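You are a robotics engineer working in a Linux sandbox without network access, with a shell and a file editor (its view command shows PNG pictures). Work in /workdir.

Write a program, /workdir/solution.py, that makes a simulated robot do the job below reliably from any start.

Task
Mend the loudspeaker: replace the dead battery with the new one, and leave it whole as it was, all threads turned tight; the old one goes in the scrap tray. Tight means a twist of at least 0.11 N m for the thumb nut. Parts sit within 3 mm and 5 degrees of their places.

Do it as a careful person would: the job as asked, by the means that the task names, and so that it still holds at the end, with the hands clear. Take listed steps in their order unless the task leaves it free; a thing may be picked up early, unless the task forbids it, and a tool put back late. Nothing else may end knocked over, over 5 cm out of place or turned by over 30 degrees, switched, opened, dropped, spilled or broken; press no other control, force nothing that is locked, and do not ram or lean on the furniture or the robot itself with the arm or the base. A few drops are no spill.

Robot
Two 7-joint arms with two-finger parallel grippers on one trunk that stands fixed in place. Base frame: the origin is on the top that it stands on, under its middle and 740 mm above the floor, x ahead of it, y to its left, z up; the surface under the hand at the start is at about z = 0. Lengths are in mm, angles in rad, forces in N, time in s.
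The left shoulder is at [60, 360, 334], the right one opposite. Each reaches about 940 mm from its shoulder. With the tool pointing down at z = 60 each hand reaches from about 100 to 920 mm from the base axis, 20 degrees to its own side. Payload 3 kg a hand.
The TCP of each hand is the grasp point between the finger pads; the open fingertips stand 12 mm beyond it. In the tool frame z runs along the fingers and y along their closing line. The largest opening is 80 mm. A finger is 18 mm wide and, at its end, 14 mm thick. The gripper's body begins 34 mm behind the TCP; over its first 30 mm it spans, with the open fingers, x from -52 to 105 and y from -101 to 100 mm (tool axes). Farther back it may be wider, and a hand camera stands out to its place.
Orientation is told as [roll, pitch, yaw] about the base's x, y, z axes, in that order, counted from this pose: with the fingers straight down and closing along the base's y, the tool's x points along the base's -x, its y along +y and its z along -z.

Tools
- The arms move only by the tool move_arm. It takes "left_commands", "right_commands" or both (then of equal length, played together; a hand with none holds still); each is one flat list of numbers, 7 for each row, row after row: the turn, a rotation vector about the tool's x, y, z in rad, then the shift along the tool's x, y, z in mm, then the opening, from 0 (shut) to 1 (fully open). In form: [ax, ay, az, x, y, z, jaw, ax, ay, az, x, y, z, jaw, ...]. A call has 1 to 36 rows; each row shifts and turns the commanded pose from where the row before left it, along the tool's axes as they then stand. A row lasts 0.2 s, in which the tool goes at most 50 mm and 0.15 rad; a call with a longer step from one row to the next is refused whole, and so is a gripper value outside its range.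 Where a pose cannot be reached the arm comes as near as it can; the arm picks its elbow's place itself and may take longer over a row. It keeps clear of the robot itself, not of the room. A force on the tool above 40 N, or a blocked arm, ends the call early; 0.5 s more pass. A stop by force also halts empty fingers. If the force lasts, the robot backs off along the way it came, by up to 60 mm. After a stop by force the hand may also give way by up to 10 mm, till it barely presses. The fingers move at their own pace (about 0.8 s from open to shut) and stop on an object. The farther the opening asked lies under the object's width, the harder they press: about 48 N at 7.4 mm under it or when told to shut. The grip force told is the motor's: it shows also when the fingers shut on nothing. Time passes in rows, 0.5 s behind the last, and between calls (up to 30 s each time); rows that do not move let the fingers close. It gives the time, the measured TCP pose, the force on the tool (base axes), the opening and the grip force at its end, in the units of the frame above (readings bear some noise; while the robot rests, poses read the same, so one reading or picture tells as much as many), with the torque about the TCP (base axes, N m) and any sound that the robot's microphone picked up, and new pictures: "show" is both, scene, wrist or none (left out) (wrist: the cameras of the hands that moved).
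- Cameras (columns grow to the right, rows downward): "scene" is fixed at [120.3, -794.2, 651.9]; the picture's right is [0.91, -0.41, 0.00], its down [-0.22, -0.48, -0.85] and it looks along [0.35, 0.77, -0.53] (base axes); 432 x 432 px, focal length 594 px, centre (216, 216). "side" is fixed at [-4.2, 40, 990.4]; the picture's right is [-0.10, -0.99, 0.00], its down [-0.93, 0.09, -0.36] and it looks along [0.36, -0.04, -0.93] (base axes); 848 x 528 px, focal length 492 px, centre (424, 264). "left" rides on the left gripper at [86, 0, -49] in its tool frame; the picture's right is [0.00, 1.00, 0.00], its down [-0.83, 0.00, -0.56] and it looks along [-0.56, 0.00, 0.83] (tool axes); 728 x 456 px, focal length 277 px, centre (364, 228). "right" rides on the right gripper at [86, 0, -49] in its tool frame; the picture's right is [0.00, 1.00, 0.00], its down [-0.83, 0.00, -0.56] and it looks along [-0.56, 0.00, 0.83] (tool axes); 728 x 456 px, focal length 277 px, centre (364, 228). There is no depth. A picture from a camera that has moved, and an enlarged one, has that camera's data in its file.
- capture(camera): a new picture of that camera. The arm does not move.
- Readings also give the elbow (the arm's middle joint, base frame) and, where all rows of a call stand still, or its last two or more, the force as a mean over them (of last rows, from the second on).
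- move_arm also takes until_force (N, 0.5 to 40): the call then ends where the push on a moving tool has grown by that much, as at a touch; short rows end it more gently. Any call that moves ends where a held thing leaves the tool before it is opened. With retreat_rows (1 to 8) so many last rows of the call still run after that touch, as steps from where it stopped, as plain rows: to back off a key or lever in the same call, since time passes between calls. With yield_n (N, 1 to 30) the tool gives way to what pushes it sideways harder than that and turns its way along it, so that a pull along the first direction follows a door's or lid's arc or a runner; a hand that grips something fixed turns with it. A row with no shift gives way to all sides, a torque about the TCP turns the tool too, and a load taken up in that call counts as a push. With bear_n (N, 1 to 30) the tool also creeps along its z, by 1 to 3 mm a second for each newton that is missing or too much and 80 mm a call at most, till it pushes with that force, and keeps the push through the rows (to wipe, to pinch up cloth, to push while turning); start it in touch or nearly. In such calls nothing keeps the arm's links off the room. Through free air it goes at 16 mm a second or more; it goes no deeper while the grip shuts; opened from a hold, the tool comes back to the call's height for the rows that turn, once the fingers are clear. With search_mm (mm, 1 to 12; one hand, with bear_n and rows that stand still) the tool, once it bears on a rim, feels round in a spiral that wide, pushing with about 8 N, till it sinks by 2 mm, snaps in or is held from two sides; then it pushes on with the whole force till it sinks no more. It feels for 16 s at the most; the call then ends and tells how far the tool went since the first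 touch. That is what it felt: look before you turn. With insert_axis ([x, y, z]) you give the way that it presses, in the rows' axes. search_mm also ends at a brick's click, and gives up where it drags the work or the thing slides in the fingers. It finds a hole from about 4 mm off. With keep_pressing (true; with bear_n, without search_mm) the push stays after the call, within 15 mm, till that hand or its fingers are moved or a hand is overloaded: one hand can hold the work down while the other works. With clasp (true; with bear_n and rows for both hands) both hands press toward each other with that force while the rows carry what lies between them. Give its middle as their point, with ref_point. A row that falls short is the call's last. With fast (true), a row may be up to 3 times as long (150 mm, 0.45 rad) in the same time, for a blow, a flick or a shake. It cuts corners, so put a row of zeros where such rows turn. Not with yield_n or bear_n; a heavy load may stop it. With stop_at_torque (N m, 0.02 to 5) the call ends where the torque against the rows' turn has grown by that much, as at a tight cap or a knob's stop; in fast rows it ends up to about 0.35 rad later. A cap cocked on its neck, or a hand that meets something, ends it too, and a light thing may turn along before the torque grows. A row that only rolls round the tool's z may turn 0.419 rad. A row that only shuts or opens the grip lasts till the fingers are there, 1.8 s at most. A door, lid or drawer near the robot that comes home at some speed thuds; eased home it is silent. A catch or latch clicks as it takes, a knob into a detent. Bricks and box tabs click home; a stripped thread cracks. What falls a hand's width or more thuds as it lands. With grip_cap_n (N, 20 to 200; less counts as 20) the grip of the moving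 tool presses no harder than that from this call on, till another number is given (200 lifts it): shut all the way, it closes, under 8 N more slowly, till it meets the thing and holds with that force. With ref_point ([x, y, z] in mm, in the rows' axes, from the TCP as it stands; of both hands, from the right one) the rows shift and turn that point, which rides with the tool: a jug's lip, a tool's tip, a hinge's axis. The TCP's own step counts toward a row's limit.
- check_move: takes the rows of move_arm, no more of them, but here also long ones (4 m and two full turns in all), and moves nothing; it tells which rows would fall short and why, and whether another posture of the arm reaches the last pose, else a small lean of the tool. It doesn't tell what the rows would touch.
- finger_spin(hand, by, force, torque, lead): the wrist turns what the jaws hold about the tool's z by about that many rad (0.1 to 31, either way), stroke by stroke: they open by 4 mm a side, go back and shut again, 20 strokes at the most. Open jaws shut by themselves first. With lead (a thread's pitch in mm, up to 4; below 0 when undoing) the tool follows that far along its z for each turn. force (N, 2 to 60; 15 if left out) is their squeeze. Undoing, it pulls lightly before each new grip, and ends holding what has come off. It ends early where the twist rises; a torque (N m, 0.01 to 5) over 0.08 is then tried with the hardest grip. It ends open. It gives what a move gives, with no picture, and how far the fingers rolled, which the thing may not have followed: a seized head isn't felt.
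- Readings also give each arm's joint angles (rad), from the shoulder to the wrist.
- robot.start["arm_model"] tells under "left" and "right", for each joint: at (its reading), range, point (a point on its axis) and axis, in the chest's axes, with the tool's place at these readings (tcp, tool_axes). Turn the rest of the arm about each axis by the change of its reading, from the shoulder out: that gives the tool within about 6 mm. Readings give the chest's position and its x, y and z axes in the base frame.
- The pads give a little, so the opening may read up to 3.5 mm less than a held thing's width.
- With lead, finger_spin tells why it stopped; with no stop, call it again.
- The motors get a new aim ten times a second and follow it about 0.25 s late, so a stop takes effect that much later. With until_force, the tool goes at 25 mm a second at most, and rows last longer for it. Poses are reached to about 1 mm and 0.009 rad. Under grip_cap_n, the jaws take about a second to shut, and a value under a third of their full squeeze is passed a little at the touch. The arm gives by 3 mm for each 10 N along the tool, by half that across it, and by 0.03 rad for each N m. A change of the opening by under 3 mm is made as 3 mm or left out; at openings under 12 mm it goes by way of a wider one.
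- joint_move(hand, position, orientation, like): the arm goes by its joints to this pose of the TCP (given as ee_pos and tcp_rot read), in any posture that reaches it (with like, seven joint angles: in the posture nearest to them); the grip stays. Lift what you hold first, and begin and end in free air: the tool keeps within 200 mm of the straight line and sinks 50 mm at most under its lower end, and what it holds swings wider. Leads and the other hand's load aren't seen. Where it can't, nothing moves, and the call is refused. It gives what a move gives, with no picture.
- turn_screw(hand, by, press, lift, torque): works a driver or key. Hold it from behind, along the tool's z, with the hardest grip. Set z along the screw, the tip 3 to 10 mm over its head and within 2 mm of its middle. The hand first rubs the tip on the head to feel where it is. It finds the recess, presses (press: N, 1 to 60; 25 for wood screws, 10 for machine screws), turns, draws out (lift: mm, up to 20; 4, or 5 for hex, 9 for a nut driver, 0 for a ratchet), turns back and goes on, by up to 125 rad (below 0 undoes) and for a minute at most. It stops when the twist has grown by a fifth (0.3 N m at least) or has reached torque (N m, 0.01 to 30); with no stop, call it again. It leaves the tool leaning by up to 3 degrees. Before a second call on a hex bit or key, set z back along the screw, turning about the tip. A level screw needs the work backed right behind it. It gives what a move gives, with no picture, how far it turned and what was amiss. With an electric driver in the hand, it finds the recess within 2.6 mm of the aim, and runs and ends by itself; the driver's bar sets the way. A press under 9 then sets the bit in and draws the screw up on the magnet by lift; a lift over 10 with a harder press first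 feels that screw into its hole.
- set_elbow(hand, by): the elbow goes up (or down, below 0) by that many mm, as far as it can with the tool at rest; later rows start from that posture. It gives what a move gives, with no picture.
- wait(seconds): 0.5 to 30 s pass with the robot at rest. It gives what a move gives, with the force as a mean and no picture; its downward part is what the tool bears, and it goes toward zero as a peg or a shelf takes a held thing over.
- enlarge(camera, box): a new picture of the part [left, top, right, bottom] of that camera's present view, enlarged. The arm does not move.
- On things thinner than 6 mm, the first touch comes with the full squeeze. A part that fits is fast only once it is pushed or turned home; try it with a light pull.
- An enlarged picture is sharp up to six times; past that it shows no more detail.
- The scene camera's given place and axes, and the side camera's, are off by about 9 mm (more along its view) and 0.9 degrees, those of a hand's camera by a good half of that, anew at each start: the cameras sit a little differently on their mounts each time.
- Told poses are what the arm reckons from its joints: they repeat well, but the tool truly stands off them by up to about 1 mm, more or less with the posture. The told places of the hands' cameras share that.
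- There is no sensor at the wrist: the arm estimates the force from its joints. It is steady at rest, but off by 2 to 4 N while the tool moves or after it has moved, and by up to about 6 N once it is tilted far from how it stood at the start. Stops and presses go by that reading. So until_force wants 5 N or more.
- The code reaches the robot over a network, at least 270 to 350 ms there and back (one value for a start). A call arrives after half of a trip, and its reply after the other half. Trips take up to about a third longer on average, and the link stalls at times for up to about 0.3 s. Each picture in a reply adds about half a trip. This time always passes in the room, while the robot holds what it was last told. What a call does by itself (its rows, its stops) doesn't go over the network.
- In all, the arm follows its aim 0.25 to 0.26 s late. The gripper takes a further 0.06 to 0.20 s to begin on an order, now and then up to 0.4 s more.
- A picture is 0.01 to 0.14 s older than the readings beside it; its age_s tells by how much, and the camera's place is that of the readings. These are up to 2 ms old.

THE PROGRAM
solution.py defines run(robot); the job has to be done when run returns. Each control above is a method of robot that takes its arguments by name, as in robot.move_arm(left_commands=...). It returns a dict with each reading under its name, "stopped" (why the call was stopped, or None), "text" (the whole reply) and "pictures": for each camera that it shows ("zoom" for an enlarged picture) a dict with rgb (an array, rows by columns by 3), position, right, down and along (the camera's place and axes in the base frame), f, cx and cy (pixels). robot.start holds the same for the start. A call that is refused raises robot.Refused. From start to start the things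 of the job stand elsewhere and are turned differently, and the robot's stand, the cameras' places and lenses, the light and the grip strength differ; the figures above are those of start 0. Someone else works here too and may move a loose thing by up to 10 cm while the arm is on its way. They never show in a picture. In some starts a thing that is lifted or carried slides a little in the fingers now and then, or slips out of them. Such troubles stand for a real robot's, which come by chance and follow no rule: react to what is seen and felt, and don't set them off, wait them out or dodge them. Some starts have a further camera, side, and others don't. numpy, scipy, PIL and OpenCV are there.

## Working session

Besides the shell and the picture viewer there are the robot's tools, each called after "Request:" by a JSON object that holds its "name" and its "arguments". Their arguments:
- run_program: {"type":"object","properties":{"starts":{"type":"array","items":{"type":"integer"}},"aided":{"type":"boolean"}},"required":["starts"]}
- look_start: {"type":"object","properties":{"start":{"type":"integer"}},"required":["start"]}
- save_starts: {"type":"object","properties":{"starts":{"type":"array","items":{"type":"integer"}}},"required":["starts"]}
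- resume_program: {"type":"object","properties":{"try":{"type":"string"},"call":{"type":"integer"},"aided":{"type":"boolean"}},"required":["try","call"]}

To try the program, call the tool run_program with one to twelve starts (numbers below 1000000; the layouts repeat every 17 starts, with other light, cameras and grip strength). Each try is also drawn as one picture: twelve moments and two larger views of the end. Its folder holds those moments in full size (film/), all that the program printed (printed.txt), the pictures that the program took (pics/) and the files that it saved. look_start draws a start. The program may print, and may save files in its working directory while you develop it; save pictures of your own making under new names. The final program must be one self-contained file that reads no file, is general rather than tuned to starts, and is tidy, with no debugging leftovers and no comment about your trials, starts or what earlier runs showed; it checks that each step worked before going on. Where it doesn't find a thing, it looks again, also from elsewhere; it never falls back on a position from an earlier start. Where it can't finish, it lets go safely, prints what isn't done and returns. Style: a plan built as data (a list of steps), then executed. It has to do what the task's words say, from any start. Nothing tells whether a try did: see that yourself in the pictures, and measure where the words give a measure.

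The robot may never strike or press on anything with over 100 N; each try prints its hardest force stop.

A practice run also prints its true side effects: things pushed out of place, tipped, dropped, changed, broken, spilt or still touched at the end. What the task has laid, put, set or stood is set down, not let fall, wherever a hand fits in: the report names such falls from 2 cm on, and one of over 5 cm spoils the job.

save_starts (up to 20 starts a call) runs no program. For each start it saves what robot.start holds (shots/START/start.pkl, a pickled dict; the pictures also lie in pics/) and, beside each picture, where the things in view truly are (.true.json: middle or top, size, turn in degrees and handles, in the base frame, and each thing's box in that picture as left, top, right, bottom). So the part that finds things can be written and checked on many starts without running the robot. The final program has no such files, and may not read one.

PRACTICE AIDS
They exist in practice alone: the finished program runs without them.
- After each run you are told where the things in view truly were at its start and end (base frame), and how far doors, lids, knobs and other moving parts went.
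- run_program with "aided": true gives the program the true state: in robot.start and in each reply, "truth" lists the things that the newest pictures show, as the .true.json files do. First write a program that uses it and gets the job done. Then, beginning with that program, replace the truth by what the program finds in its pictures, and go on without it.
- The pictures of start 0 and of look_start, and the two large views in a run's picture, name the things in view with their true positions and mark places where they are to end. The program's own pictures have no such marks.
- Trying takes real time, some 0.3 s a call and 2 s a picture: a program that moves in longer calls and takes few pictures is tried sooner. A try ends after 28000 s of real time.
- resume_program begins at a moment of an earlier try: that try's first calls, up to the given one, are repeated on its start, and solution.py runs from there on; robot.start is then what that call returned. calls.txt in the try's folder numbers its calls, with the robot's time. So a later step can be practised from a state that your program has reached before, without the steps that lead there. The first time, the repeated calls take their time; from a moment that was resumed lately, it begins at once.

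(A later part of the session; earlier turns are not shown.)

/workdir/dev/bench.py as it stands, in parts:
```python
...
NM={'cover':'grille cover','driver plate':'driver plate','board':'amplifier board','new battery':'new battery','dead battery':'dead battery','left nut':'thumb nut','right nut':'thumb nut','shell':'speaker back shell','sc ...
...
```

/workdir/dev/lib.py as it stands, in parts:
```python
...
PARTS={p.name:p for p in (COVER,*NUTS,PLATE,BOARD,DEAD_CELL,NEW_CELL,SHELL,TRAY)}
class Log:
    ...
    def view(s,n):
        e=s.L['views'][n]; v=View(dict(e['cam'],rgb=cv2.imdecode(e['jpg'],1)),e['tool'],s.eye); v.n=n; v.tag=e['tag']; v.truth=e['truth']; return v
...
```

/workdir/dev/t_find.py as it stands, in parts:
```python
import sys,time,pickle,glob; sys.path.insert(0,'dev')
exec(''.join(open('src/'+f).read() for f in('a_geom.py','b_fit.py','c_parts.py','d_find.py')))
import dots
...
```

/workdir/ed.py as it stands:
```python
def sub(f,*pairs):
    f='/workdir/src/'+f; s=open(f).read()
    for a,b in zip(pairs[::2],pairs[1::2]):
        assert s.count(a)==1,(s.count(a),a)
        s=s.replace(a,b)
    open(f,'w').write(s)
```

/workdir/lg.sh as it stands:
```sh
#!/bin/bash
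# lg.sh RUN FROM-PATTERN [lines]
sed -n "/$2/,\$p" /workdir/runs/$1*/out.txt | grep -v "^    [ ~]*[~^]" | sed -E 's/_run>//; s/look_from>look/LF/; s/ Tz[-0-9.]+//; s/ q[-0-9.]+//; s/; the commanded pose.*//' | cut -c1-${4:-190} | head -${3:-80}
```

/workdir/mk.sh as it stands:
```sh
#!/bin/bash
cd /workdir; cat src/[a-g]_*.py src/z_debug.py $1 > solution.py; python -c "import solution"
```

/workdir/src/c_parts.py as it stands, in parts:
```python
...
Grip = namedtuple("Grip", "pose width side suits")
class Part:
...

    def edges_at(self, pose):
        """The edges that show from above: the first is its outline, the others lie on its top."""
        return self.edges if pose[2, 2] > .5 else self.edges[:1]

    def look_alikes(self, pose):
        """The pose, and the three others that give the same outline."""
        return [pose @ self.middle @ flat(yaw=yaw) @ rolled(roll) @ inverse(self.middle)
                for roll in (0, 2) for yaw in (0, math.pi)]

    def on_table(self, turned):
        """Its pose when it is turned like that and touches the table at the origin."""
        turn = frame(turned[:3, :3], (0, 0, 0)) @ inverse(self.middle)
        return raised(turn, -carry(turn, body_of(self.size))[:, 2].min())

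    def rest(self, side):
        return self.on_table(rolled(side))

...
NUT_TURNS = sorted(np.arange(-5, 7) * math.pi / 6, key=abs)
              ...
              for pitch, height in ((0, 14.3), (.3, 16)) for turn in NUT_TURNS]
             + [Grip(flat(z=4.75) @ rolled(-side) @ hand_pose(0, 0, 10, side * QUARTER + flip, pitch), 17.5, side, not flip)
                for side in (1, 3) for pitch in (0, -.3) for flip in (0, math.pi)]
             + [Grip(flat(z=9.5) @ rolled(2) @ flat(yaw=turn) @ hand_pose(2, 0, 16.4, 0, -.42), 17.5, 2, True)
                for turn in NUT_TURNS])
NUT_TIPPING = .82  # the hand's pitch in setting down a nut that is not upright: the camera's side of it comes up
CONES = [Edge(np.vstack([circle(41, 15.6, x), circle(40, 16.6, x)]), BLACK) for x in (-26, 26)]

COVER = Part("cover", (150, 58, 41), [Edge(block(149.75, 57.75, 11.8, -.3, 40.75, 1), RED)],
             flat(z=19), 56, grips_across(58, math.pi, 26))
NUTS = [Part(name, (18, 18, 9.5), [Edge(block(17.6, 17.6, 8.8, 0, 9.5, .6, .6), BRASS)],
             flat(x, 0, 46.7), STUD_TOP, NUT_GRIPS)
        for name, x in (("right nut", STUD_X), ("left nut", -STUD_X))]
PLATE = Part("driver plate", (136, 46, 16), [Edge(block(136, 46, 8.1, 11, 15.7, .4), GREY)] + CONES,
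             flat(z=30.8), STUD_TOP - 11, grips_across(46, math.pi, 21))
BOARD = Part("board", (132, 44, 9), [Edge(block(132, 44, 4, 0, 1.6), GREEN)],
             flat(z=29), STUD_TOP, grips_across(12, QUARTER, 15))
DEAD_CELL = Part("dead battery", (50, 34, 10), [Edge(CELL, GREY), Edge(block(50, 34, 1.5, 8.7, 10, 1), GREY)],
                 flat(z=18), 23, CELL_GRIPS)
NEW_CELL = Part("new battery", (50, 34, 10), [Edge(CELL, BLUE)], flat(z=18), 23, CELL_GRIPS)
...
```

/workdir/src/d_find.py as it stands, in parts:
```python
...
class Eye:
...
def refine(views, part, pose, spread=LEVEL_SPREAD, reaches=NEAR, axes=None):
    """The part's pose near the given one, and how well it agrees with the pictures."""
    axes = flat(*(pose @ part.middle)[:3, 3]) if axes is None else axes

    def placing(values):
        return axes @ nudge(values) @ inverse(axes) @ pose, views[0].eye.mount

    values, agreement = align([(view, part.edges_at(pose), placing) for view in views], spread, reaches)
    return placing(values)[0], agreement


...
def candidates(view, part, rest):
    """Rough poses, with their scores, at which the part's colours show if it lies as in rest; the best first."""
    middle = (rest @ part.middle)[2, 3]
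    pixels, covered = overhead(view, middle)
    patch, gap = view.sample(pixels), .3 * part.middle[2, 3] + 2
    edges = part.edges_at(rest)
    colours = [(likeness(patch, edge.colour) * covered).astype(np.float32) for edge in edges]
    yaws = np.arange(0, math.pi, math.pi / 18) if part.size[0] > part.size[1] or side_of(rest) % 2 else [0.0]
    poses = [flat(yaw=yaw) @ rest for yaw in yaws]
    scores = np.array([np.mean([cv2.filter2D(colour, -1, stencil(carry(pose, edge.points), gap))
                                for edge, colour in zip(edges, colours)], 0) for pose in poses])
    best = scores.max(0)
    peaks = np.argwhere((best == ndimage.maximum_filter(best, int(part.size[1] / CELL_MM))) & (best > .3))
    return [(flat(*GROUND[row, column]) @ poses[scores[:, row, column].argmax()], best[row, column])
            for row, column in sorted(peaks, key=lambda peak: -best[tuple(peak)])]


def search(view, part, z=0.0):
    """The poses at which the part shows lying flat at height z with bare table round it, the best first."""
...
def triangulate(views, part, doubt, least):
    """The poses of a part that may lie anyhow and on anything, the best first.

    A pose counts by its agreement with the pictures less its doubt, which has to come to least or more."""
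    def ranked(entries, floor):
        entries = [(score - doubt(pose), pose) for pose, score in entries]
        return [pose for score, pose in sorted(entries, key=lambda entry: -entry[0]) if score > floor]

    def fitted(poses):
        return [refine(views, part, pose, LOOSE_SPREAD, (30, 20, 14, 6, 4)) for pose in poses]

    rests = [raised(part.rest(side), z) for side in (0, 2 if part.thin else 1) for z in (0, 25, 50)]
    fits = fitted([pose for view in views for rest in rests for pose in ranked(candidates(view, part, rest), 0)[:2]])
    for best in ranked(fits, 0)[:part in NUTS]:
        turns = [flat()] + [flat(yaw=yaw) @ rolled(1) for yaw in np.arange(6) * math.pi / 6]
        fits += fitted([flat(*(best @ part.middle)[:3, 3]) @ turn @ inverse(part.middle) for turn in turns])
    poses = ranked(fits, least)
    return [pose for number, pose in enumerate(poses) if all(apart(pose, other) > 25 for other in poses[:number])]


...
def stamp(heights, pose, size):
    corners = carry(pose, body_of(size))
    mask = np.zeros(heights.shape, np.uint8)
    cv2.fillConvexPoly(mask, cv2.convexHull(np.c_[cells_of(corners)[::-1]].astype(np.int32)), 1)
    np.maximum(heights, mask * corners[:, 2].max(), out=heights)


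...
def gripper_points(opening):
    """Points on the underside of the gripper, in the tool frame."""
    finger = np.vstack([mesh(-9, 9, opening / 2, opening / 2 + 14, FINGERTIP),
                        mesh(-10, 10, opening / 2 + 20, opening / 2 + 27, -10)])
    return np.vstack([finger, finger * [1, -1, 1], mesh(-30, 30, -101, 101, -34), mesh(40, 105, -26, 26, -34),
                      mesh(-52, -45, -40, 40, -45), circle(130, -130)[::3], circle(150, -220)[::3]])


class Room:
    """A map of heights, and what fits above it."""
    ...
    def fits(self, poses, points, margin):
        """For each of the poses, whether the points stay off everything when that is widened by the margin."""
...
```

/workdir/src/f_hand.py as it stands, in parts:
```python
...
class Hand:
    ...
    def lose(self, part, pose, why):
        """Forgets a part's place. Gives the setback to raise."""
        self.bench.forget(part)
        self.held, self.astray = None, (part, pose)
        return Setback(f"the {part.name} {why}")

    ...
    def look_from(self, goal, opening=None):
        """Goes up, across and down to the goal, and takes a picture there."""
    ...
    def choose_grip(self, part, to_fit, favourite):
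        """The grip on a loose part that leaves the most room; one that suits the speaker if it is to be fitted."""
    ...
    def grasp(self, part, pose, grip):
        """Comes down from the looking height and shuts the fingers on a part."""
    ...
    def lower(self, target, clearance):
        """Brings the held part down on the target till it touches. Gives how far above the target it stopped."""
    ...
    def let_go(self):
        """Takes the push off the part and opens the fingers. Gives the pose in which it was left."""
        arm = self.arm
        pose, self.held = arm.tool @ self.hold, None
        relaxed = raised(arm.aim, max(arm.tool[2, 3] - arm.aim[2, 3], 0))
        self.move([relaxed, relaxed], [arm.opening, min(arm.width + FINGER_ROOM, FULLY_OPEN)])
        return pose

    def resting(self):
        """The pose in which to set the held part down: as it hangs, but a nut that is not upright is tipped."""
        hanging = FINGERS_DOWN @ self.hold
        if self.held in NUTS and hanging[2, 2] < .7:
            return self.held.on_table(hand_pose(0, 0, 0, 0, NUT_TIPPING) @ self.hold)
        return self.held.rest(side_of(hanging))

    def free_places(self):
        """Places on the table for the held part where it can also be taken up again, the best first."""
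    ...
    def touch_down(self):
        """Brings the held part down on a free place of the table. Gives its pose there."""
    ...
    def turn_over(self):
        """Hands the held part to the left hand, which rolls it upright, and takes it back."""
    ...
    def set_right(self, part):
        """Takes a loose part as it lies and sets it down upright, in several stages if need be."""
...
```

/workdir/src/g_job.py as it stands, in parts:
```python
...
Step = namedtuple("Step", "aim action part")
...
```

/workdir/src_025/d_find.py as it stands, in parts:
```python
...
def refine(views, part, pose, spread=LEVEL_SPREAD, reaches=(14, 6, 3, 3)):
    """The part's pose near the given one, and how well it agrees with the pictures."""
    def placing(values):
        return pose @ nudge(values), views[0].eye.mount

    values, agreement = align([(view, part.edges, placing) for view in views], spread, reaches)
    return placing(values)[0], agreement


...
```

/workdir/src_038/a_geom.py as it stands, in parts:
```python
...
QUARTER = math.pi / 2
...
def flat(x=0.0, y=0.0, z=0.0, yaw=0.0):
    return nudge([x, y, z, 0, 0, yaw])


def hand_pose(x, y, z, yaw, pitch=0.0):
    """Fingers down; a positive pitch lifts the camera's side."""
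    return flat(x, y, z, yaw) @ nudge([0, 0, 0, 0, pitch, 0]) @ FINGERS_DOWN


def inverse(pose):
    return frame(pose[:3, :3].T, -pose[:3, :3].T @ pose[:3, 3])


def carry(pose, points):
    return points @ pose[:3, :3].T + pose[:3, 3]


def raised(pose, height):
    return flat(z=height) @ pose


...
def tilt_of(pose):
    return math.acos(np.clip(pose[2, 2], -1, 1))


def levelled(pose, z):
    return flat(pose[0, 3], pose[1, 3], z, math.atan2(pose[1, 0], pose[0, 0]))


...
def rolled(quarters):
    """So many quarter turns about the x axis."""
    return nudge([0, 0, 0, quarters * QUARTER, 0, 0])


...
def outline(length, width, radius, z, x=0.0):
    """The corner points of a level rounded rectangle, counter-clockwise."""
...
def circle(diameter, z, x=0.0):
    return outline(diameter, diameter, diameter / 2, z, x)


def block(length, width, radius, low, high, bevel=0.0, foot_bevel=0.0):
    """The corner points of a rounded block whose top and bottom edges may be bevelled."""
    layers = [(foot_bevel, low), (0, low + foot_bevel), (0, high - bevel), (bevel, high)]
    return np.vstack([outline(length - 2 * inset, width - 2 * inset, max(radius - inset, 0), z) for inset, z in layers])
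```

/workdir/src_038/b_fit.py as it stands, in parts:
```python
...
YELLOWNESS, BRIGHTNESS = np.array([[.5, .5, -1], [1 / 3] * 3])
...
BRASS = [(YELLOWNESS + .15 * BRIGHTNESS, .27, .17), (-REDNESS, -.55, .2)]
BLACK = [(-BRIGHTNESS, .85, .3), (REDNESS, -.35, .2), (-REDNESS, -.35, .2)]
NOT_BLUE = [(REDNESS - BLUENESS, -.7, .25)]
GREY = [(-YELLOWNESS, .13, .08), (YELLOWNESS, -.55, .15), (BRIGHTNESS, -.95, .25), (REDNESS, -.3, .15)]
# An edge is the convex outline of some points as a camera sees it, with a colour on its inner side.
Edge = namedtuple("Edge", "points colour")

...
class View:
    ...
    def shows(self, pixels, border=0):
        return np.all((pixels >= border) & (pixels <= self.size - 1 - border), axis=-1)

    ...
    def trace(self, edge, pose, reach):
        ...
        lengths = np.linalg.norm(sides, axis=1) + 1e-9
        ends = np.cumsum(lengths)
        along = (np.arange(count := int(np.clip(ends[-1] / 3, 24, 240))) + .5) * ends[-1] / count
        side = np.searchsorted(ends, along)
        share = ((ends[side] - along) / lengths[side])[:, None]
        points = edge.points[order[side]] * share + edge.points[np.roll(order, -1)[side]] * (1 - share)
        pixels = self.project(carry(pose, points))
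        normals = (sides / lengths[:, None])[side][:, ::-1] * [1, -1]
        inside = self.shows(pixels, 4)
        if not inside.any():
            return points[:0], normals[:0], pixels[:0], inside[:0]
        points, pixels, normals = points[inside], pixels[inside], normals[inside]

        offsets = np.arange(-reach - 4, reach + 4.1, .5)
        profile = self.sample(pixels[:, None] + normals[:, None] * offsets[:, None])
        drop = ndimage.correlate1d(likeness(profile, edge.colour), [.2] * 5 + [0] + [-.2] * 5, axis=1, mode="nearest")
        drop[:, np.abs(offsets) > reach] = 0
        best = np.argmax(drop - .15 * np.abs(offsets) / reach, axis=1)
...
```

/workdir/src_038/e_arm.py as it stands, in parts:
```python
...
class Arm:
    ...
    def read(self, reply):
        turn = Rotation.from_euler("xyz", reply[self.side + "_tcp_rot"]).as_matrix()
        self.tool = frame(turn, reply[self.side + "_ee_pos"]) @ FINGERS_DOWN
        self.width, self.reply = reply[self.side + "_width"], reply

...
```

View /workdir/v/a.png

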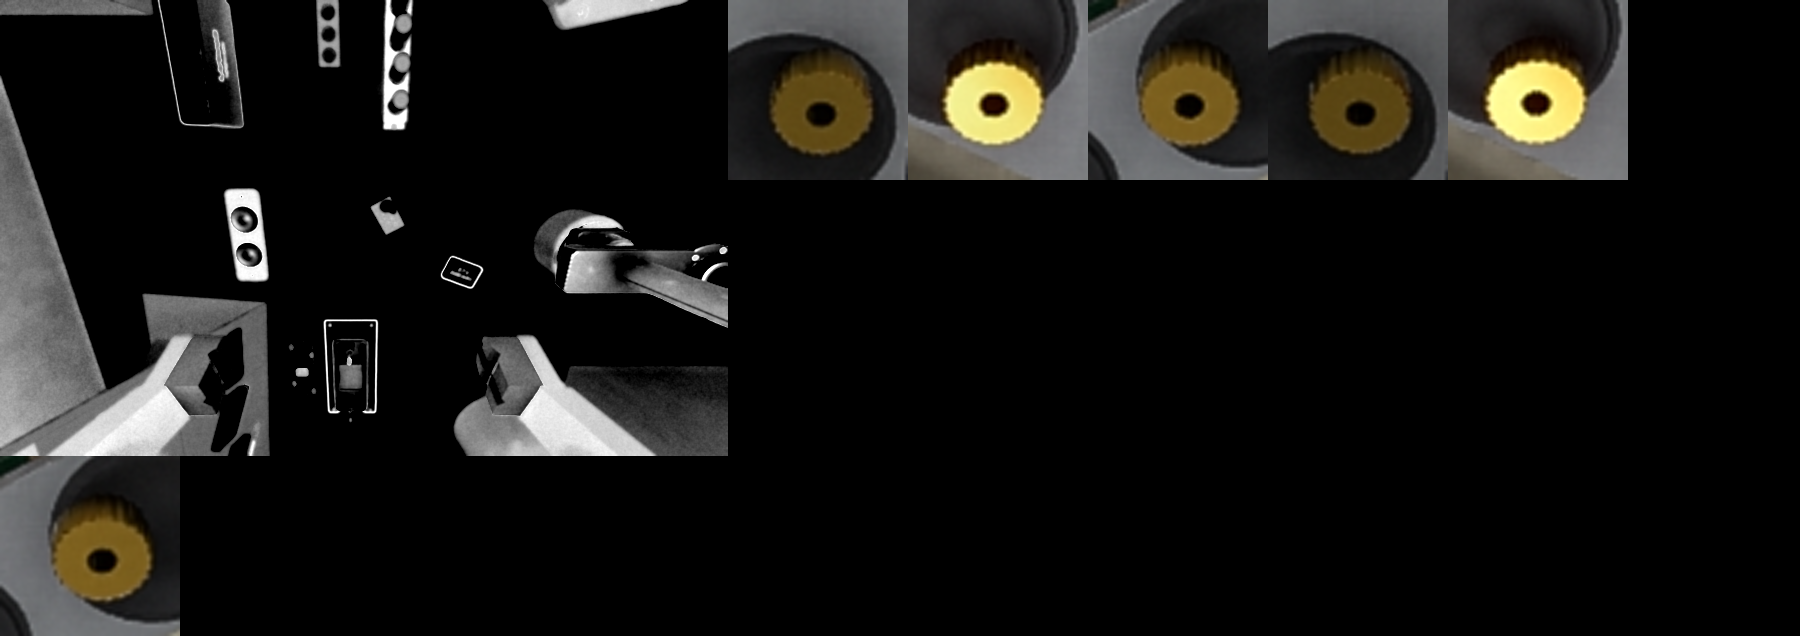

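```bash
cd /workdir && cat > /tmp/e7.py <<'EOF'
from ed import sub
sub('b_fit.py', '''Edge = namedtuple("Edge", "points colour")''', '''# face is 1 for an edge on a part's top, -1 for one on its underside, 0 for the part's own outline.
Edge = namedtuple("Edge", "points colour face", defaults=[0])''',
'''        inside = self.shows(pixels, 4)
''', '''        ray = (inverse(pose) @ self.camera)[:3, 3] - edge.points.mean(0)
        inside = self.shows(pixels, 4) & (not edge.face or edge.face * ray[2] > .3 * np.linalg.norm(ray))
''', '''NOT_BLUE =''', '''DARK = [(-BRIGHTNESS, 1.4, .4)]
NOT_BLUE =''')
sub('c_parts.py', '''    def edges_at(self, pose):
        """The edges that show from above: the first is its outline, the others lie on its top."""
        return self.edges if pose[2, 2] > .5 else self.edges[:1]

''', '', 'circle(40, 16.6, x)]), BLACK)', 'circle(40, 16.6, x)]), BLACK, 1)', '8.7, 10, 1), GREY)', '8.7, 10, 1), GREY, 1)',
'''[Edge(block(17.6, 17.6, 8.8, 0, 9.5, .6, .6), BRASS)],''', '''[Edge(block(17.6, 17.6, 8.8, 0, 9.5, .6, .6), BRASS)] + BORES,''',
'''CONES = [''', '''BORES = [Edge(circle(5.8, 9.5), DARK, 1), Edge(circle(6.2, 0), DARK, -1)]
CONES = [''',
'''             + [Grip(flat(z=4.75) @ rolled(-side) @ hand_pose(0, 0, 10, side * QUARTER + flip, pitch), 17.5, side, not flip)
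                for side in (1, 3) for pitch in (0, -.3) for flip in (0, math.pi)]
             + [Grip(flat(z=9.5) @ rolled(2) @ flat(yaw=turn) @ hand_pose(2, 0, 16.4, 0, -.42), 17.5, 2, True)
                for turn in NUT_TURNS])
''', '''             + [Grip(rolled(-side) @ hand_pose(0, -4.75 * (2 - side), 0, side * QUARTER + flip, pitch) @ flat(z=-10),
                     17.5, side, not flip) for side in (1, 3) for pitch in (0, -.3) for flip in (0, math.pi)]
             + [Grip(rolled(2) @ hand_pose(0, 0, -4.75, turn, -.42) @ flat(-2.5, 0, -11.7), 17.5, 2, True)
                for turn in NUT_TURNS])
''')
sub('d_find.py', '[(view, part.edges_at(pose), placing) for view in views]', '[(view, part.edges, placing) for view in views]',
'''    edges = part.edges_at(rest)
''', '''    edges = [edge for edge in part.edges if not edge.face or edge.face * rest[2, 2] > .5 and edge.colour is not DARK]
''', '& (best > .3))', '& (best > .25))', 'ranked(candidates(view, part, rest), 0)[:2]]', 'ranked(candidates(view, part, rest), 0)[:3]]')
EOF
PYTHONPATH=/workdir python /tmp/e7.py && cat > dev/t_tri.py <<'EOF'
exec(open('dev/bench.py').read().split("if __name__")[0])
import re
for d in sorted(sum([glob.glob('runs/'+a+'*') for a in sys.argv[2:]],[])):
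    L=Log(d[5:]); txt=open(d+'/out.txt').read()
    for m in re.finditer(r'tri v(\d+) ([a-z ]+?) \[?\'?(\(.*?\)|None).* TRUE (.*)',txt):
        k,part=int(m[1]),PARTS[m[2]]; T=eval(m[4])
        if not T or m[3]=='None' or not re.search(sys.argv[1],part.name): continue
        old=np.array(m[3][1:].split('|')[0].split(),float); t=min(T,key=lambda t:math.dist(t[0],old))
        V=[L.view(k+i) for i in range(3)]; t0=time.time(); H=L.L['ground'].astype(np.float32)
        for o in V[0].truth:
            for p in (PLATE,COVER,BOARD,NEW_CELL):
                if o['name']==NM[p.name] and p is not part and 'centre' in o: stamp(H,flat(*o['centre'][:2],o['foot_top_z'][0],math.radians(o['yaw'])),p.size)
        room=Room(H)
        def doubt(pose):
            mid=pose@part.middle; return (not -4<mid[2,3]<90 or any(math.dist(mid[:2,3],o[0][:2])<14 for o in T if o is not t))+.35*(not room.fits([raised(mid,10)],np.zeros((1,3)),-5)[0])+min(math.dist(mid[:2,3],t[0][:2])/1500,.15)
        R=triangulate(V,part,doubt,.3); q=R[0]@part.middle if R else flat(); close='round' in V[0].tag
        e=math.dist(q[:2,3],t[0][:2]); te=abs(min(math.degrees(tilt_of(q)),180-math.degrees(tilt_of(q)))-min(t[2],180-t[2]))
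        print('\n',d[5:],k,part.name,'close' if close else 'far','n',len(R),'err %.1f tilt %d terr %.0f'%(e,t[2],te),'%.1fs'%(time.time()-t0),end='') if (e>3 or te>5 and close) else print('.',end='',flush=True)
EOF
python - <<'EOF'
exec(open('dev/lib.py').read())
n=NUTS[0]
for g in n.grips[24:34]:
    pl=n.rest(g.side); H=pl@g.pose; hold=inverse(H)@pl
    t=n.on_table(hand_pose(0,0,0,0,NUT_TIPPING)@hold); H2=t@inverse(hold); G=gripper_points(27.5)
    print(g.side,g.suits,'tcp z %.1f low %.1f'%(H[2,3],carry(H,G)[:,2].min()),'mid in tool',(hold@n.middle)[:3,3].round(1),'-> axis',t[:3,2].round(2),'tcp z %.1f low %.1f'%(H2[2,3],carry(H2,G)[:,2].min()))
EOF
python dev/bench.py nut plate dead; python dev/t_tri.py "nut|dead" 033 037 038
```

```text
1 True tcp z 19.0 low 7.0 mid in tool [ 0.  0. 10.] -> axis [-0.68 -0.    0.73] tcp z 16.4 low 1.7
1 False tcp z 19.0 low 7.0 mid in tool [ 0.  0. 10.] -> axis [ 0.68  0.   -0.73] tcp z 16.4 low 1.7
1 True tcp z 18.6 low 4.4 mid in tool [ 0. -0. 10.] -> axis [-0.44 -0.    0.9 ] tcp z 15.0 low 0.3
1 False tcp z 18.6 low 4.4 mid in tool [ 0.  0. 10.] -> axis [ 0.44  0.   -0.9 ] tcp z 15.0 low 0.3
3 True tcp z 19.0 low 7.0 mid in tool [ 0.  0. 10.] -> axis [-0.68 -0.    0.73] tcp z 16.4 low 1.7
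3 False tcp z 19.0 low 7.0 mid in tool [ 0.  0. 10.] -> axis [ 0.68  0.   -0.73] tcp z 16.4 low 1.7
3 True tcp z 18.6 low 4.4 mid in tool [ 0.  0. 10.] -> axis [-0.44 -0.    0.9 ] tcp z 15.0 low 0.3
3 False tcp z 18.6 low 4.4 mid in tool [-0.  0. 10.] -> axis [ 0.44  0.   -0.9 ] tcp z 15.0 low 0.3
2 True tcp z 16.5 low 1.8 mid in tool [ 2.5  0.  11.7] -> axis [-0.95  0.   -0.32] tcp z 16.2 low 1.4
2 True tcp z 16.5 low 1.8 mid in tool [ 2.5  0.  11.7] -> axis [-0.95  0.   -0.32] tcp z 16.2 low 1.4
right nut
   lay_aside        n 99 err [0.6 1.3 2. ] yaw [0. 0.] agr [0.87 0.94 0.98]
   inspect          n 74 err [0.6 1.4 1.6] yaw [0. 0.] agr [0.76 0.96 1.  ]
   grasp            n 65 err [0.6 1.2 1.5] yaw [0. 0.] agr [0.52 0.65 0.86]
      038_start72 31 grasp 1.0 0 0.52
      025_start41 72 grasp 0.4 0 0.57
      031_start58 74 grasp 0.6 0 0.62
driver plate
   inspect_speaker  n301 err [0.6 1.5 2. ] yaw [0.6 1. ] agr [0.61 0.89 0.94]
   grasp            n 99 err [0.6 1.3 2. ] yaw [0.6 0.7] agr [0.32 0.55 0.81]
   lay_aside        n 58 err [0.6 1.2 2.1] yaw [0.6 0.7] agr [0.88 0.93 0.99]
   inspect          n 53 err [0.6 1.5 1.8] yaw [0.6 0.7] agr [0.91 0.92 1.  ]
      023_start0 55 grasp 1.2 0.6 0.38
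      030_start42 49 grasp 0.5 0.3 0.32
      031_start54 58 grasp 1.6 0.3 0.54
dead battery
   inspect_speaker  n 41 err [0.6 1.1 1.5] yaw [0.6 0.7] agr [0.84 0.84 0.87]
   grasp            n 45 err [0.6 3.8 4.5] yaw [0.6 1.4] agr [0.23 0.25 0.56]
   scrap            n 39 err [0.8 1.2 1.6] yaw [1.2 1.5] agr [0.42 0.47 0.63]
   inspect          n  4 err [3.  3.1 3.2] yaw [0.9 0.9] agr [0.73 0.73 0.73]
      025_start39 47 grasp 4.5 0.0 0.24
      025_start39 50 grasp 3.9 0.4 0.23
      025_start39 44 grasp 3.8 0.9 0.23
.......................
 038_start73 51 dead battery close n 9 err 127.8 tilt 0 terr 42 6.9s.
```

```bash
cd /workdir && cat > dev/x6.py <<'EOF'
def _fake_flip(hand, part):
    print("While FAKE FLIP", part.name)
    b = hand.bench
    if part in NUTS:
        b.loose[part] = part.look_alikes(b.loose[part])[2]
        hand.set_right(part)
        return
    face = b.faces.pop(part, None)
    b.loose[part] = levelled(b.loose[part], 0) @ part.rest(2)
    pose = b.loose[part]
    grip = hand.choose_grip(part, True, None)
    hand.look_from(raised(pose @ grip.pose, 60), 80)
    hand.grasp(part, raised(pose, -7.4 * (part is BOARD) + 1.5), grip)
    hand.turn_over()
    t = hand.touch_down() if 0 else None
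    pl = hand.free_places()[0] @ hand.resting()
    hand.lower(pl, 55); hand.let_go()
    b.faces[part] = face
    hand.lose(part, pl, "")
_S = lambda a, p: Step(a.__name__ + " " + p.name, a, p)
_run0 = _run
def _run(robot):
    global PLAN
    PLAN = PLAN[:4] + [_S(_fake_flip, NUTS[0]), PLAN[-4], PLAN[4], _S(_fake_flip, NUTS[1]), PLAN[-3]]
    _run0(robot)
EOF
./mk.sh dev/x6.py
```

```text
(no output)
```

Request:
{"name": "run_program", "arguments": {"starts": [74,75,78], "aided": true}}

```text
start 74: the program ran to its end; ended at 1359 s after 343 calls; force stops 0; side effects: none; picture: runs/039_start74/film.png
truly, at the start (base frame, mm): new battery middle [353.0, 155.0, 5.0], turned 175.0 degrees; grille cover middle [268.0, 130.0, 40.0], turned -90.0 degrees; scrap tray top [258.0, -97.0, 4.0], turned -104.0 degrees; leaflet middle [535.0, 141.0, 133.0], turned -93.0 degrees; power bank sleeve middle [418.0, -325.0, 41.0], turned -90.0 degrees; speaker back shell middle [268.0, 130.0, 28.0], turned -90.0 degrees; scrap tray middle [258.0, -97.0, 12.0], turned 76.0 degrees
truly, at the end (base frame, mm): new battery middle [353.0, 155.0, 5.0], turned 175.0 degrees; amplifier board middle [268.0, 130.0, 33.0], turned -90.0 degrees; driver plate middle [268.0, 130.0, 39.0], turned -90.0 degrees; thumb nut middle [216.0, -21.0, 9.0], turned -179.0 degrees; thumb nut middle [268.0, 72.0, 51.0], turned 175.0 degrees; grille cover middle [295.0, 350.0, 21.0], turned -90.0 degrees; scrap tray top [258.0, -103.0, 4.0], turned -103.0 degrees; scrap tray middle [258.0, -103.0, 12.0], turned 77.0 degrees; speaker back shell middle [268.0, 130.0, 28.0], turned -90.0 degrees; round cell middle [208.0, -280.0, 36.0], turned -90.0 degrees; round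 cell middle [208.0, -314.0, 36.0], turned -90.0 degrees; leaflet middle [535.0, 141.0, 133.0], turned -93.0 degrees; round cell middle [208.0, -348.0, 36.0], turned -90.0 degrees; round cell middle [208.0, -382.0, 36.0], turned -90.0 degrees
While FAKE FLIP right nut
While trying to _fake_flip right nut: no place was free for the right nut.
While FAKE FLIP right nut
While trying to _fake_flip right nut: the right nut slipped out of the fingers.
While FAKE FLIP right nut
While trying to _fake_flip right nut: the fingers met something on their way to the right nut.
While FAKE FLIP right nut
While trying to screw the right nut tight: the right nut slipped out of the fingers.
While trying to unscrew the left nut: the left nut slipped out of the fingers.
While FAKE FLIP left nut
While trying to _fake_flip left nut: the left nut slipped out of the fingers.
While trying to _fake_flip left nut: the left nut slipped out of the fingers. cpu 126

start 75: the program ran to its end; ended at 1248 s after 309 calls; force stops 0; side effects: none; picture: runs/039_start75/film.png
truly, at the start (base frame, mm): new battery middle [355.0, 7.0, 5.0], turned 64.0 degrees; grille cover middle [268.0, 80.0, 40.0], turned -90.0 degrees; scrap tray top [324.0, -130.0, 4.0], turned -106.0 degrees; leaflet middle [513.0, 119.0, 133.0], turned -93.0 degrees; scrap tray middle [324.0, -130.0, 12.0], turned 74.0 degrees; power bank sleeve middle [418.0, -375.0, 41.0], turned -90.0 degrees; speaker back shell middle [268.0, 80.0, 28.0], turned -90.0 degrees
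truly, at the end (base frame, mm): new battery middle [355.0, 7.0, 5.0], turned 64.0 degrees; amplifier board middle [268.0, 80.0, 33.0], turned -90.0 degrees; driver plate middle [268.0, 80.0, 39.0], turned -90.0 degrees; thumb nut middle [268.0, 138.0, 51.0], turned -71.0 degrees; thumb nut middle [268.0, 22.0, 51.0], turned -109.0 degrees; grille cover middle [293.0, 292.0, 21.0], turned -91.0 degrees; dead battery middle [269.0, 80.0, 23.0], turned -90.0 degrees; scrap tray top [324.0, -130.0, 4.0], turned -106.0 degrees; speaker back shell middle [268.0, 80.0, 28.0], turned -90.0 degrees; leaflet middle [513.0, 119.0, 133.0], turned -93.0 degrees; scrap tray middle [324.0, -130.0, 12.0], turned 74.0 degrees
While FAKE FLIP right nut
While trying to _fake_flip right nut: the right nut could not be set upright.
While FAKE FLIP right nut
While FAKE FLIP left nut
While trying to _fake_flip left nut: the left nut could not be set upright.
While FAKE FLIP left nut
The loudspeaker is mended. cpu 82

start 78: the program ran to its end; ended at 1907 s after 473 calls; force stops 0; side effects: none; picture: runs/039_start78/film.png
truly, at the start (base frame, mm): new battery middle [425.0, 267.0, 5.0], turned -113.0 degrees; grille cover middle [318.0, 230.0, 40.0], turned -90.0 degrees; scrap tray top [400.0, -23.0, 4.0], turned -170.0 degrees; leaflet middle [601.0, 309.0, 133.0], turned -92.0 degrees; scrap tray middle [400.0, -23.0, 12.0], turned 10.0 degrees; speaker back shell middle [318.0, 230.0, 28.0], turned -90.0 degrees; power bank sleeve middle [468.0, -225.0, 41.0], turned -90.0 degrees
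truly, at the end (base frame, mm): new battery middle [425.0, 267.0, 5.0], turned -113.0 degrees; amplifier board middle [318.0, 230.0, 33.0], turned -90.0 degrees; driver plate middle [318.0, 230.0, 39.0], turned -90.0 degrees; thumb nut middle [318.0, 288.0, 51.0], turned 46.0 degrees; thumb nut middle [318.0, 172.0, 51.0], turned 96.0 degrees; grille cover middle [205.0, 171.0, 21.0], turned -90.0 degrees; dead battery middle [318.0, 229.0, 23.0], turned -90.0 degrees; scrap tray top [400.0, -23.0, 4.0], turned -170.0 degrees; speaker back shell middle [318.0, 230.0, 28.0], turned -90.0 degrees; leaflet middle [601.0, 309.0, 133.0], turned -92.0 degrees; scrap tray middle [400.0, -23.0, 12.0], turned 10.0 degrees
While FAKE FLIP right nut
While trying to _fake_flip right nut: the right nut could not be set upright.
While FAKE FLIP right nut
While trying to _fake_flip right nut: the right nut could not be set upright.
While FAKE FLIP right nut
While trying to screw the right nut tight: the right nut did not go into its place.
While trying to screw the right nut tight: a pose was out of reach.
While trying to screw the right nut tight: the right nut could not be set upright.
While FAKE FLIP left nut
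While trying to screw the left nut tight: the left nut did not go into its place.
The loudspeaker is mended. cpu 176
```

```bash
cd /workdir && cat > nl.sh <<'EOF'
#!/bin/bash
# compact recovery log: nl.sh RUN pattern lines
./lg.sh $1 "$2" 3000 400 | grep "While\|grip \|note\|gap\|==\|lay_aside>look\|tri v.*\|>grasp\|lower (\|turn_over" | sed -E 's/_drop_from>//; s/^#([0-9]+) t[0-9]+ \S*>([a-z_]+>[a-z_]+) /#\1 \2 /; s/ d\[[^]]*\]//; s/stopped in row [0-9]+: //; s/\(\[([^]]*)\], ([-0-9.]+), ([0-9]+), \[[^]]*\]\)/<\1 y\2 t\3>/g; s/\.0\b//g' | cut -c1-${4:-170} | head -${3:-60}
EOF
chmod +x nl.sh; ./nl.sh 039_start75 "FAKE FLIP right" 400 | grep -v "lay_aside>look\|grasp" | head -44
```

```text
While FAKE FLIP right nut
     grip 34 2 True
     grip 34 2 True
#60 touch_down>lower (179.2 110.1 16.8 | -179.9 t46.8) F[0.8, 1.8, 0.4] w16.3 TOUCH
#61 touch_down>lower (179.1 110.2 16.7 | 180 t47.2) F[0.1, 0.8, 0.4] w16.3 TOUCH
     gap 2
     tri v25 right nut ['(184.8 112.9 8.9 | 81.1 t88.9) a0.75', '(277.2 -155.4 60.9 | 85.2 t86.8) a0.46'] TRUE [<268, 138, 51 y-90 t0>, <185, 113, 9 y87 t90>]
     tri v28 right nut ['(185.2 112.1 8.1 | 85 t88.8) a0.91'] TRUE [<268, 138, 51 y-90 t0>, <185, 113, 9 y87 t90>]
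     note right nut (180.4 112.4 8 | 85 t88.8)
     grip 25 1 False
     grip 25 1 False
#77 touch_down>lower (377.7 170.3 15.9 | 179.7 t46.5) F[0.7, 0, -0.3] w16.6 TOUCH
     gap 0.2
     tri v35 right nut ['(378.4 169.3 6.4 | 0.8 t2.8) a0.53'] TRUE [<268, 138, 51 y-90 t0>, <379, 170, 5 y-162 t0>]
     tri v38 right nut ['(378.3 169.4 4.6 | -1.8 t1.6) a0.76'] TRUE [<268, 138, 51 y-90 t0>, <379, 170, 5 y-162 t0>]
     note right nut (378.5 169.4 9.3 | -110.8 t178.4)
     grip 67 2 False
     grip 67 2 False
#90 touch_down>lower (186.9 109.6 17.8 | 179.6 t46.9) F[-0.2, 0, 0.9] w17 TOUCH
     gap 0.3
     tri v45 right nut ['(190.5 108.5 8.5 | -175.4 t117.9) a0.49'] TRUE [<268, 138, 51 y-90 t0>, <190, 110, 5 y-159 t0>]
     tri v48 right nut ['(189.8 109 4.6 | -3.2 t0.6) a0.99'] TRUE [<268, 138, 51 y-90 t0>, <190, 110, 5 y-159 t0>]
     note right nut (189.7 109.1 9.3 | 104.3 t179.4)
     grip 32 2 True
     grip 32 2 True
#103 touch_down>lower (178.5 109.6 17 | 179.8 t46.9) F[-0.3, 1.6, 0.9] w16.6 TOUCH
#104 touch_down>lower (178.2 109.7 17 | 179.7 t47.1) F[-1.2, 0.8, 0.8] w16.6 TOUCH
     gap 2.1
     tri v56 right nut ['(185.5 108 10 | 98.8 t92.9) a0.99'] TRUE [<268, 138, 51 y-90 t0>, <185, 108, 9 y92 t90>]
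     tri v59 right nut ['(185.4 107.6 8.2 | 101.2 t89.6) a1.00'] TRUE [<268, 138, 51 y-90 t0>, <185, 108, 9 y92 t90>]
     note right nut (180.6 107.4 8.2 | -78.8 t89.6)
     grip 29 3 False
     grip 29 3 False
#120 touch_down>lower (376.8 170.1 17.4 | -179.9 t46.9) F[0.5, 0.7, 1.2] w16.3 TOUCH
     gap 0.5
     tri v66 right nut ['(377.8 169.7 7.9 | 55.4 t61.6) a0.50', '(383.2 -83.6 59.3 | 99.3 t86.9) a0.42'] TRUE [<268, 138, 51 y-90 t0>, <378, 171, 5 y-153 t0>]
     tri v69 right nut ['(377.4 170.4 5 | 2.4 t1.2) a0.85'] TRUE [<268, 138, 51 y-90 t0>, <378, 171, 5 y-153 t0>]
     note right nut (377.5 170.4 9.7 | -165.1 t178.8)
While trying to _fake_flip right nut: the right nut could not be set upright.
While FAKE FLIP right nut
     grip 51 0 False
     grip 11 0 True
     grip 11 0 True
     grip 51 0 False
```

```bash
cd /workdir && ./nl.sh 039_start74 "FAKE FLIP right" 400 | grep -v "lay_aside>look\|grasp\|tri v.*'\]\|note" | head -24; grep -h -B3 "slipped out" runs/039_start74/out.txt | grep "^#" | sed -E 's/^#([0-9]+) t[0-9]+ \S*>([a-z_]+>[a-z_]+>[a-z_]+) /#\1 \2 /' | cut -c1-220; grep -h -B3 "out of reach," runs/039_start78/out.txt | cut -c1-330
```

```text
While FAKE FLIP right nut
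     grip 33 2 True
     grip 33 2 True
#58 touch_down>lower (178.1 125 15.4 | 179.9 t46.9) F[-0.3, -0.6, 1] w16.5 TOUCH
     gap 0.2
     grip 71 3 False
     grip 71 3 False
#71 touch_down>lower (184.7 125.8 14.8 | -179.9 t46.9) F[0.2, -1.3, -0.5] w9.1 TOUCH
#72 touch_down>lower (184.5 125.5 14.8 | -179.9 t46.9) F[0.1, -1.1, -1.7] w9.1 TOUCH
     gap 3.7
     grip 70 3 False
     grip 70 3 False
#88 touch_down>lower (347.7 -158.6 52.6 | 0.1 t46.8) F[-1.2, 1.4, -0.9] w9.1 TOUCH
#89 touch_down>lower (347.5 -159.3 14.9 | 0.3 t47.2) F[-1.4, 0.7, 1.1] w9.1 TOUCH
#90 touch_down>lower (347.3 -159.1 14.9 | 0.3 t47.2) F[-1.9, 0.6, 1] w9.1 TOUCH
     gap 3.4
     grip 71 3 False
     grip 71 3 False
While trying to _fake_flip right nut: no place was free for the right nut.
#109 touch_down>lower (346.3 -159.5 15 | 0 t47) F[0.7, -1, -0.1] w9.3 TOUCH
#110 touch_down>lower (346.4 -159.7 15 | 0 t47) F[0.4, -1, -0.6] w9.3 TOUCH
     gap 3.3
While FAKE FLIP right nut
     grip 54 1 False
#140 lower>look_from>look (188.2 126.4 60.3 | -179.7 t4.1) d[3.9, 1.3, -6.3] F[0.8, -0.1, 0.0] Tz-0.14 w0.0 q0.0 stopped in row 5: the held thing left the tool; the commanded pose is now the measured one
#184 lower>look_from>look (198.0 116.5 87.4 | 37.0 t0.3) d[-64.9, 41.0, -0.1] F[-1.6, -0.7, -0.6] Tz0.03 w0.0 q0.1 stopped in row 13: the held thing left the tool; the commanded pose is now the measured one
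#248 lower>look_from>look (354.0 -160.4 86.4 | 157.7 t0.4) d[-1.2, -0.4, 17.6] F[-0.9, -0.2, 0.6] Tz-0.09 w0.0 q0.8 stopped in row 19: the held thing left the tool; the commanded pose is now the measured one
#306 lower>look_from>look (323.3 -52.9 133.1 | 118.0 t14.6) d[139.8, -162.9, 67.0] F[-1.4, -2.0, -0.6] Tz-0.03 w0.0 q-1.7 heard: thud stopped in row 16: the held thing left the tool; the commanded pose is now the measure
#318 lower>look_from>look (368.7 -139.4 154.0 | -162.5 t1.2) d[186.1, -249.5, 82.8] F[0.3, -0.3, -1.6] Tz-0.04 w0.0 q-0.3 heard: thud stopped in row 12: the held thing left the tool; the commanded pose is now the measure
#329 lower>look_from>look (279.9 18.4 82.4 | 73.2 t15.0) d[97.2, -91.6, 11.7] F[-0.3, 0.0, -1.0] Tz-0.04 w0.0 q0.2 stopped in row 15: the held thing left the tool; the commanded pose is now the measured one
     tri v152 right nut ['(285.4 -25.2 4.2 | -15.0 t0.5) a0.97'] TRUE [([286.0, -25.0, 5.0], 54.0, 180, [0.0, 10.0])]
     note right nut (285.4 -25.2 9.0 | -105.5 t179.5)
     grip 32 2 True
#234 t947 _run>recover>set_right>inspect>look_from>look (282.4 -24.5 97.9 | -8.1 t23.8) d[-0.5, 0.1, 22.0] F[2.2, 0.2, -1.8] Tz-0.25 w79.8 q-1.2 right hand out of reach, approached as far as the arm can: row 27 (row 27: the arm would meet the robot's body; short by 0.0 mm and 0.122 rad)
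```

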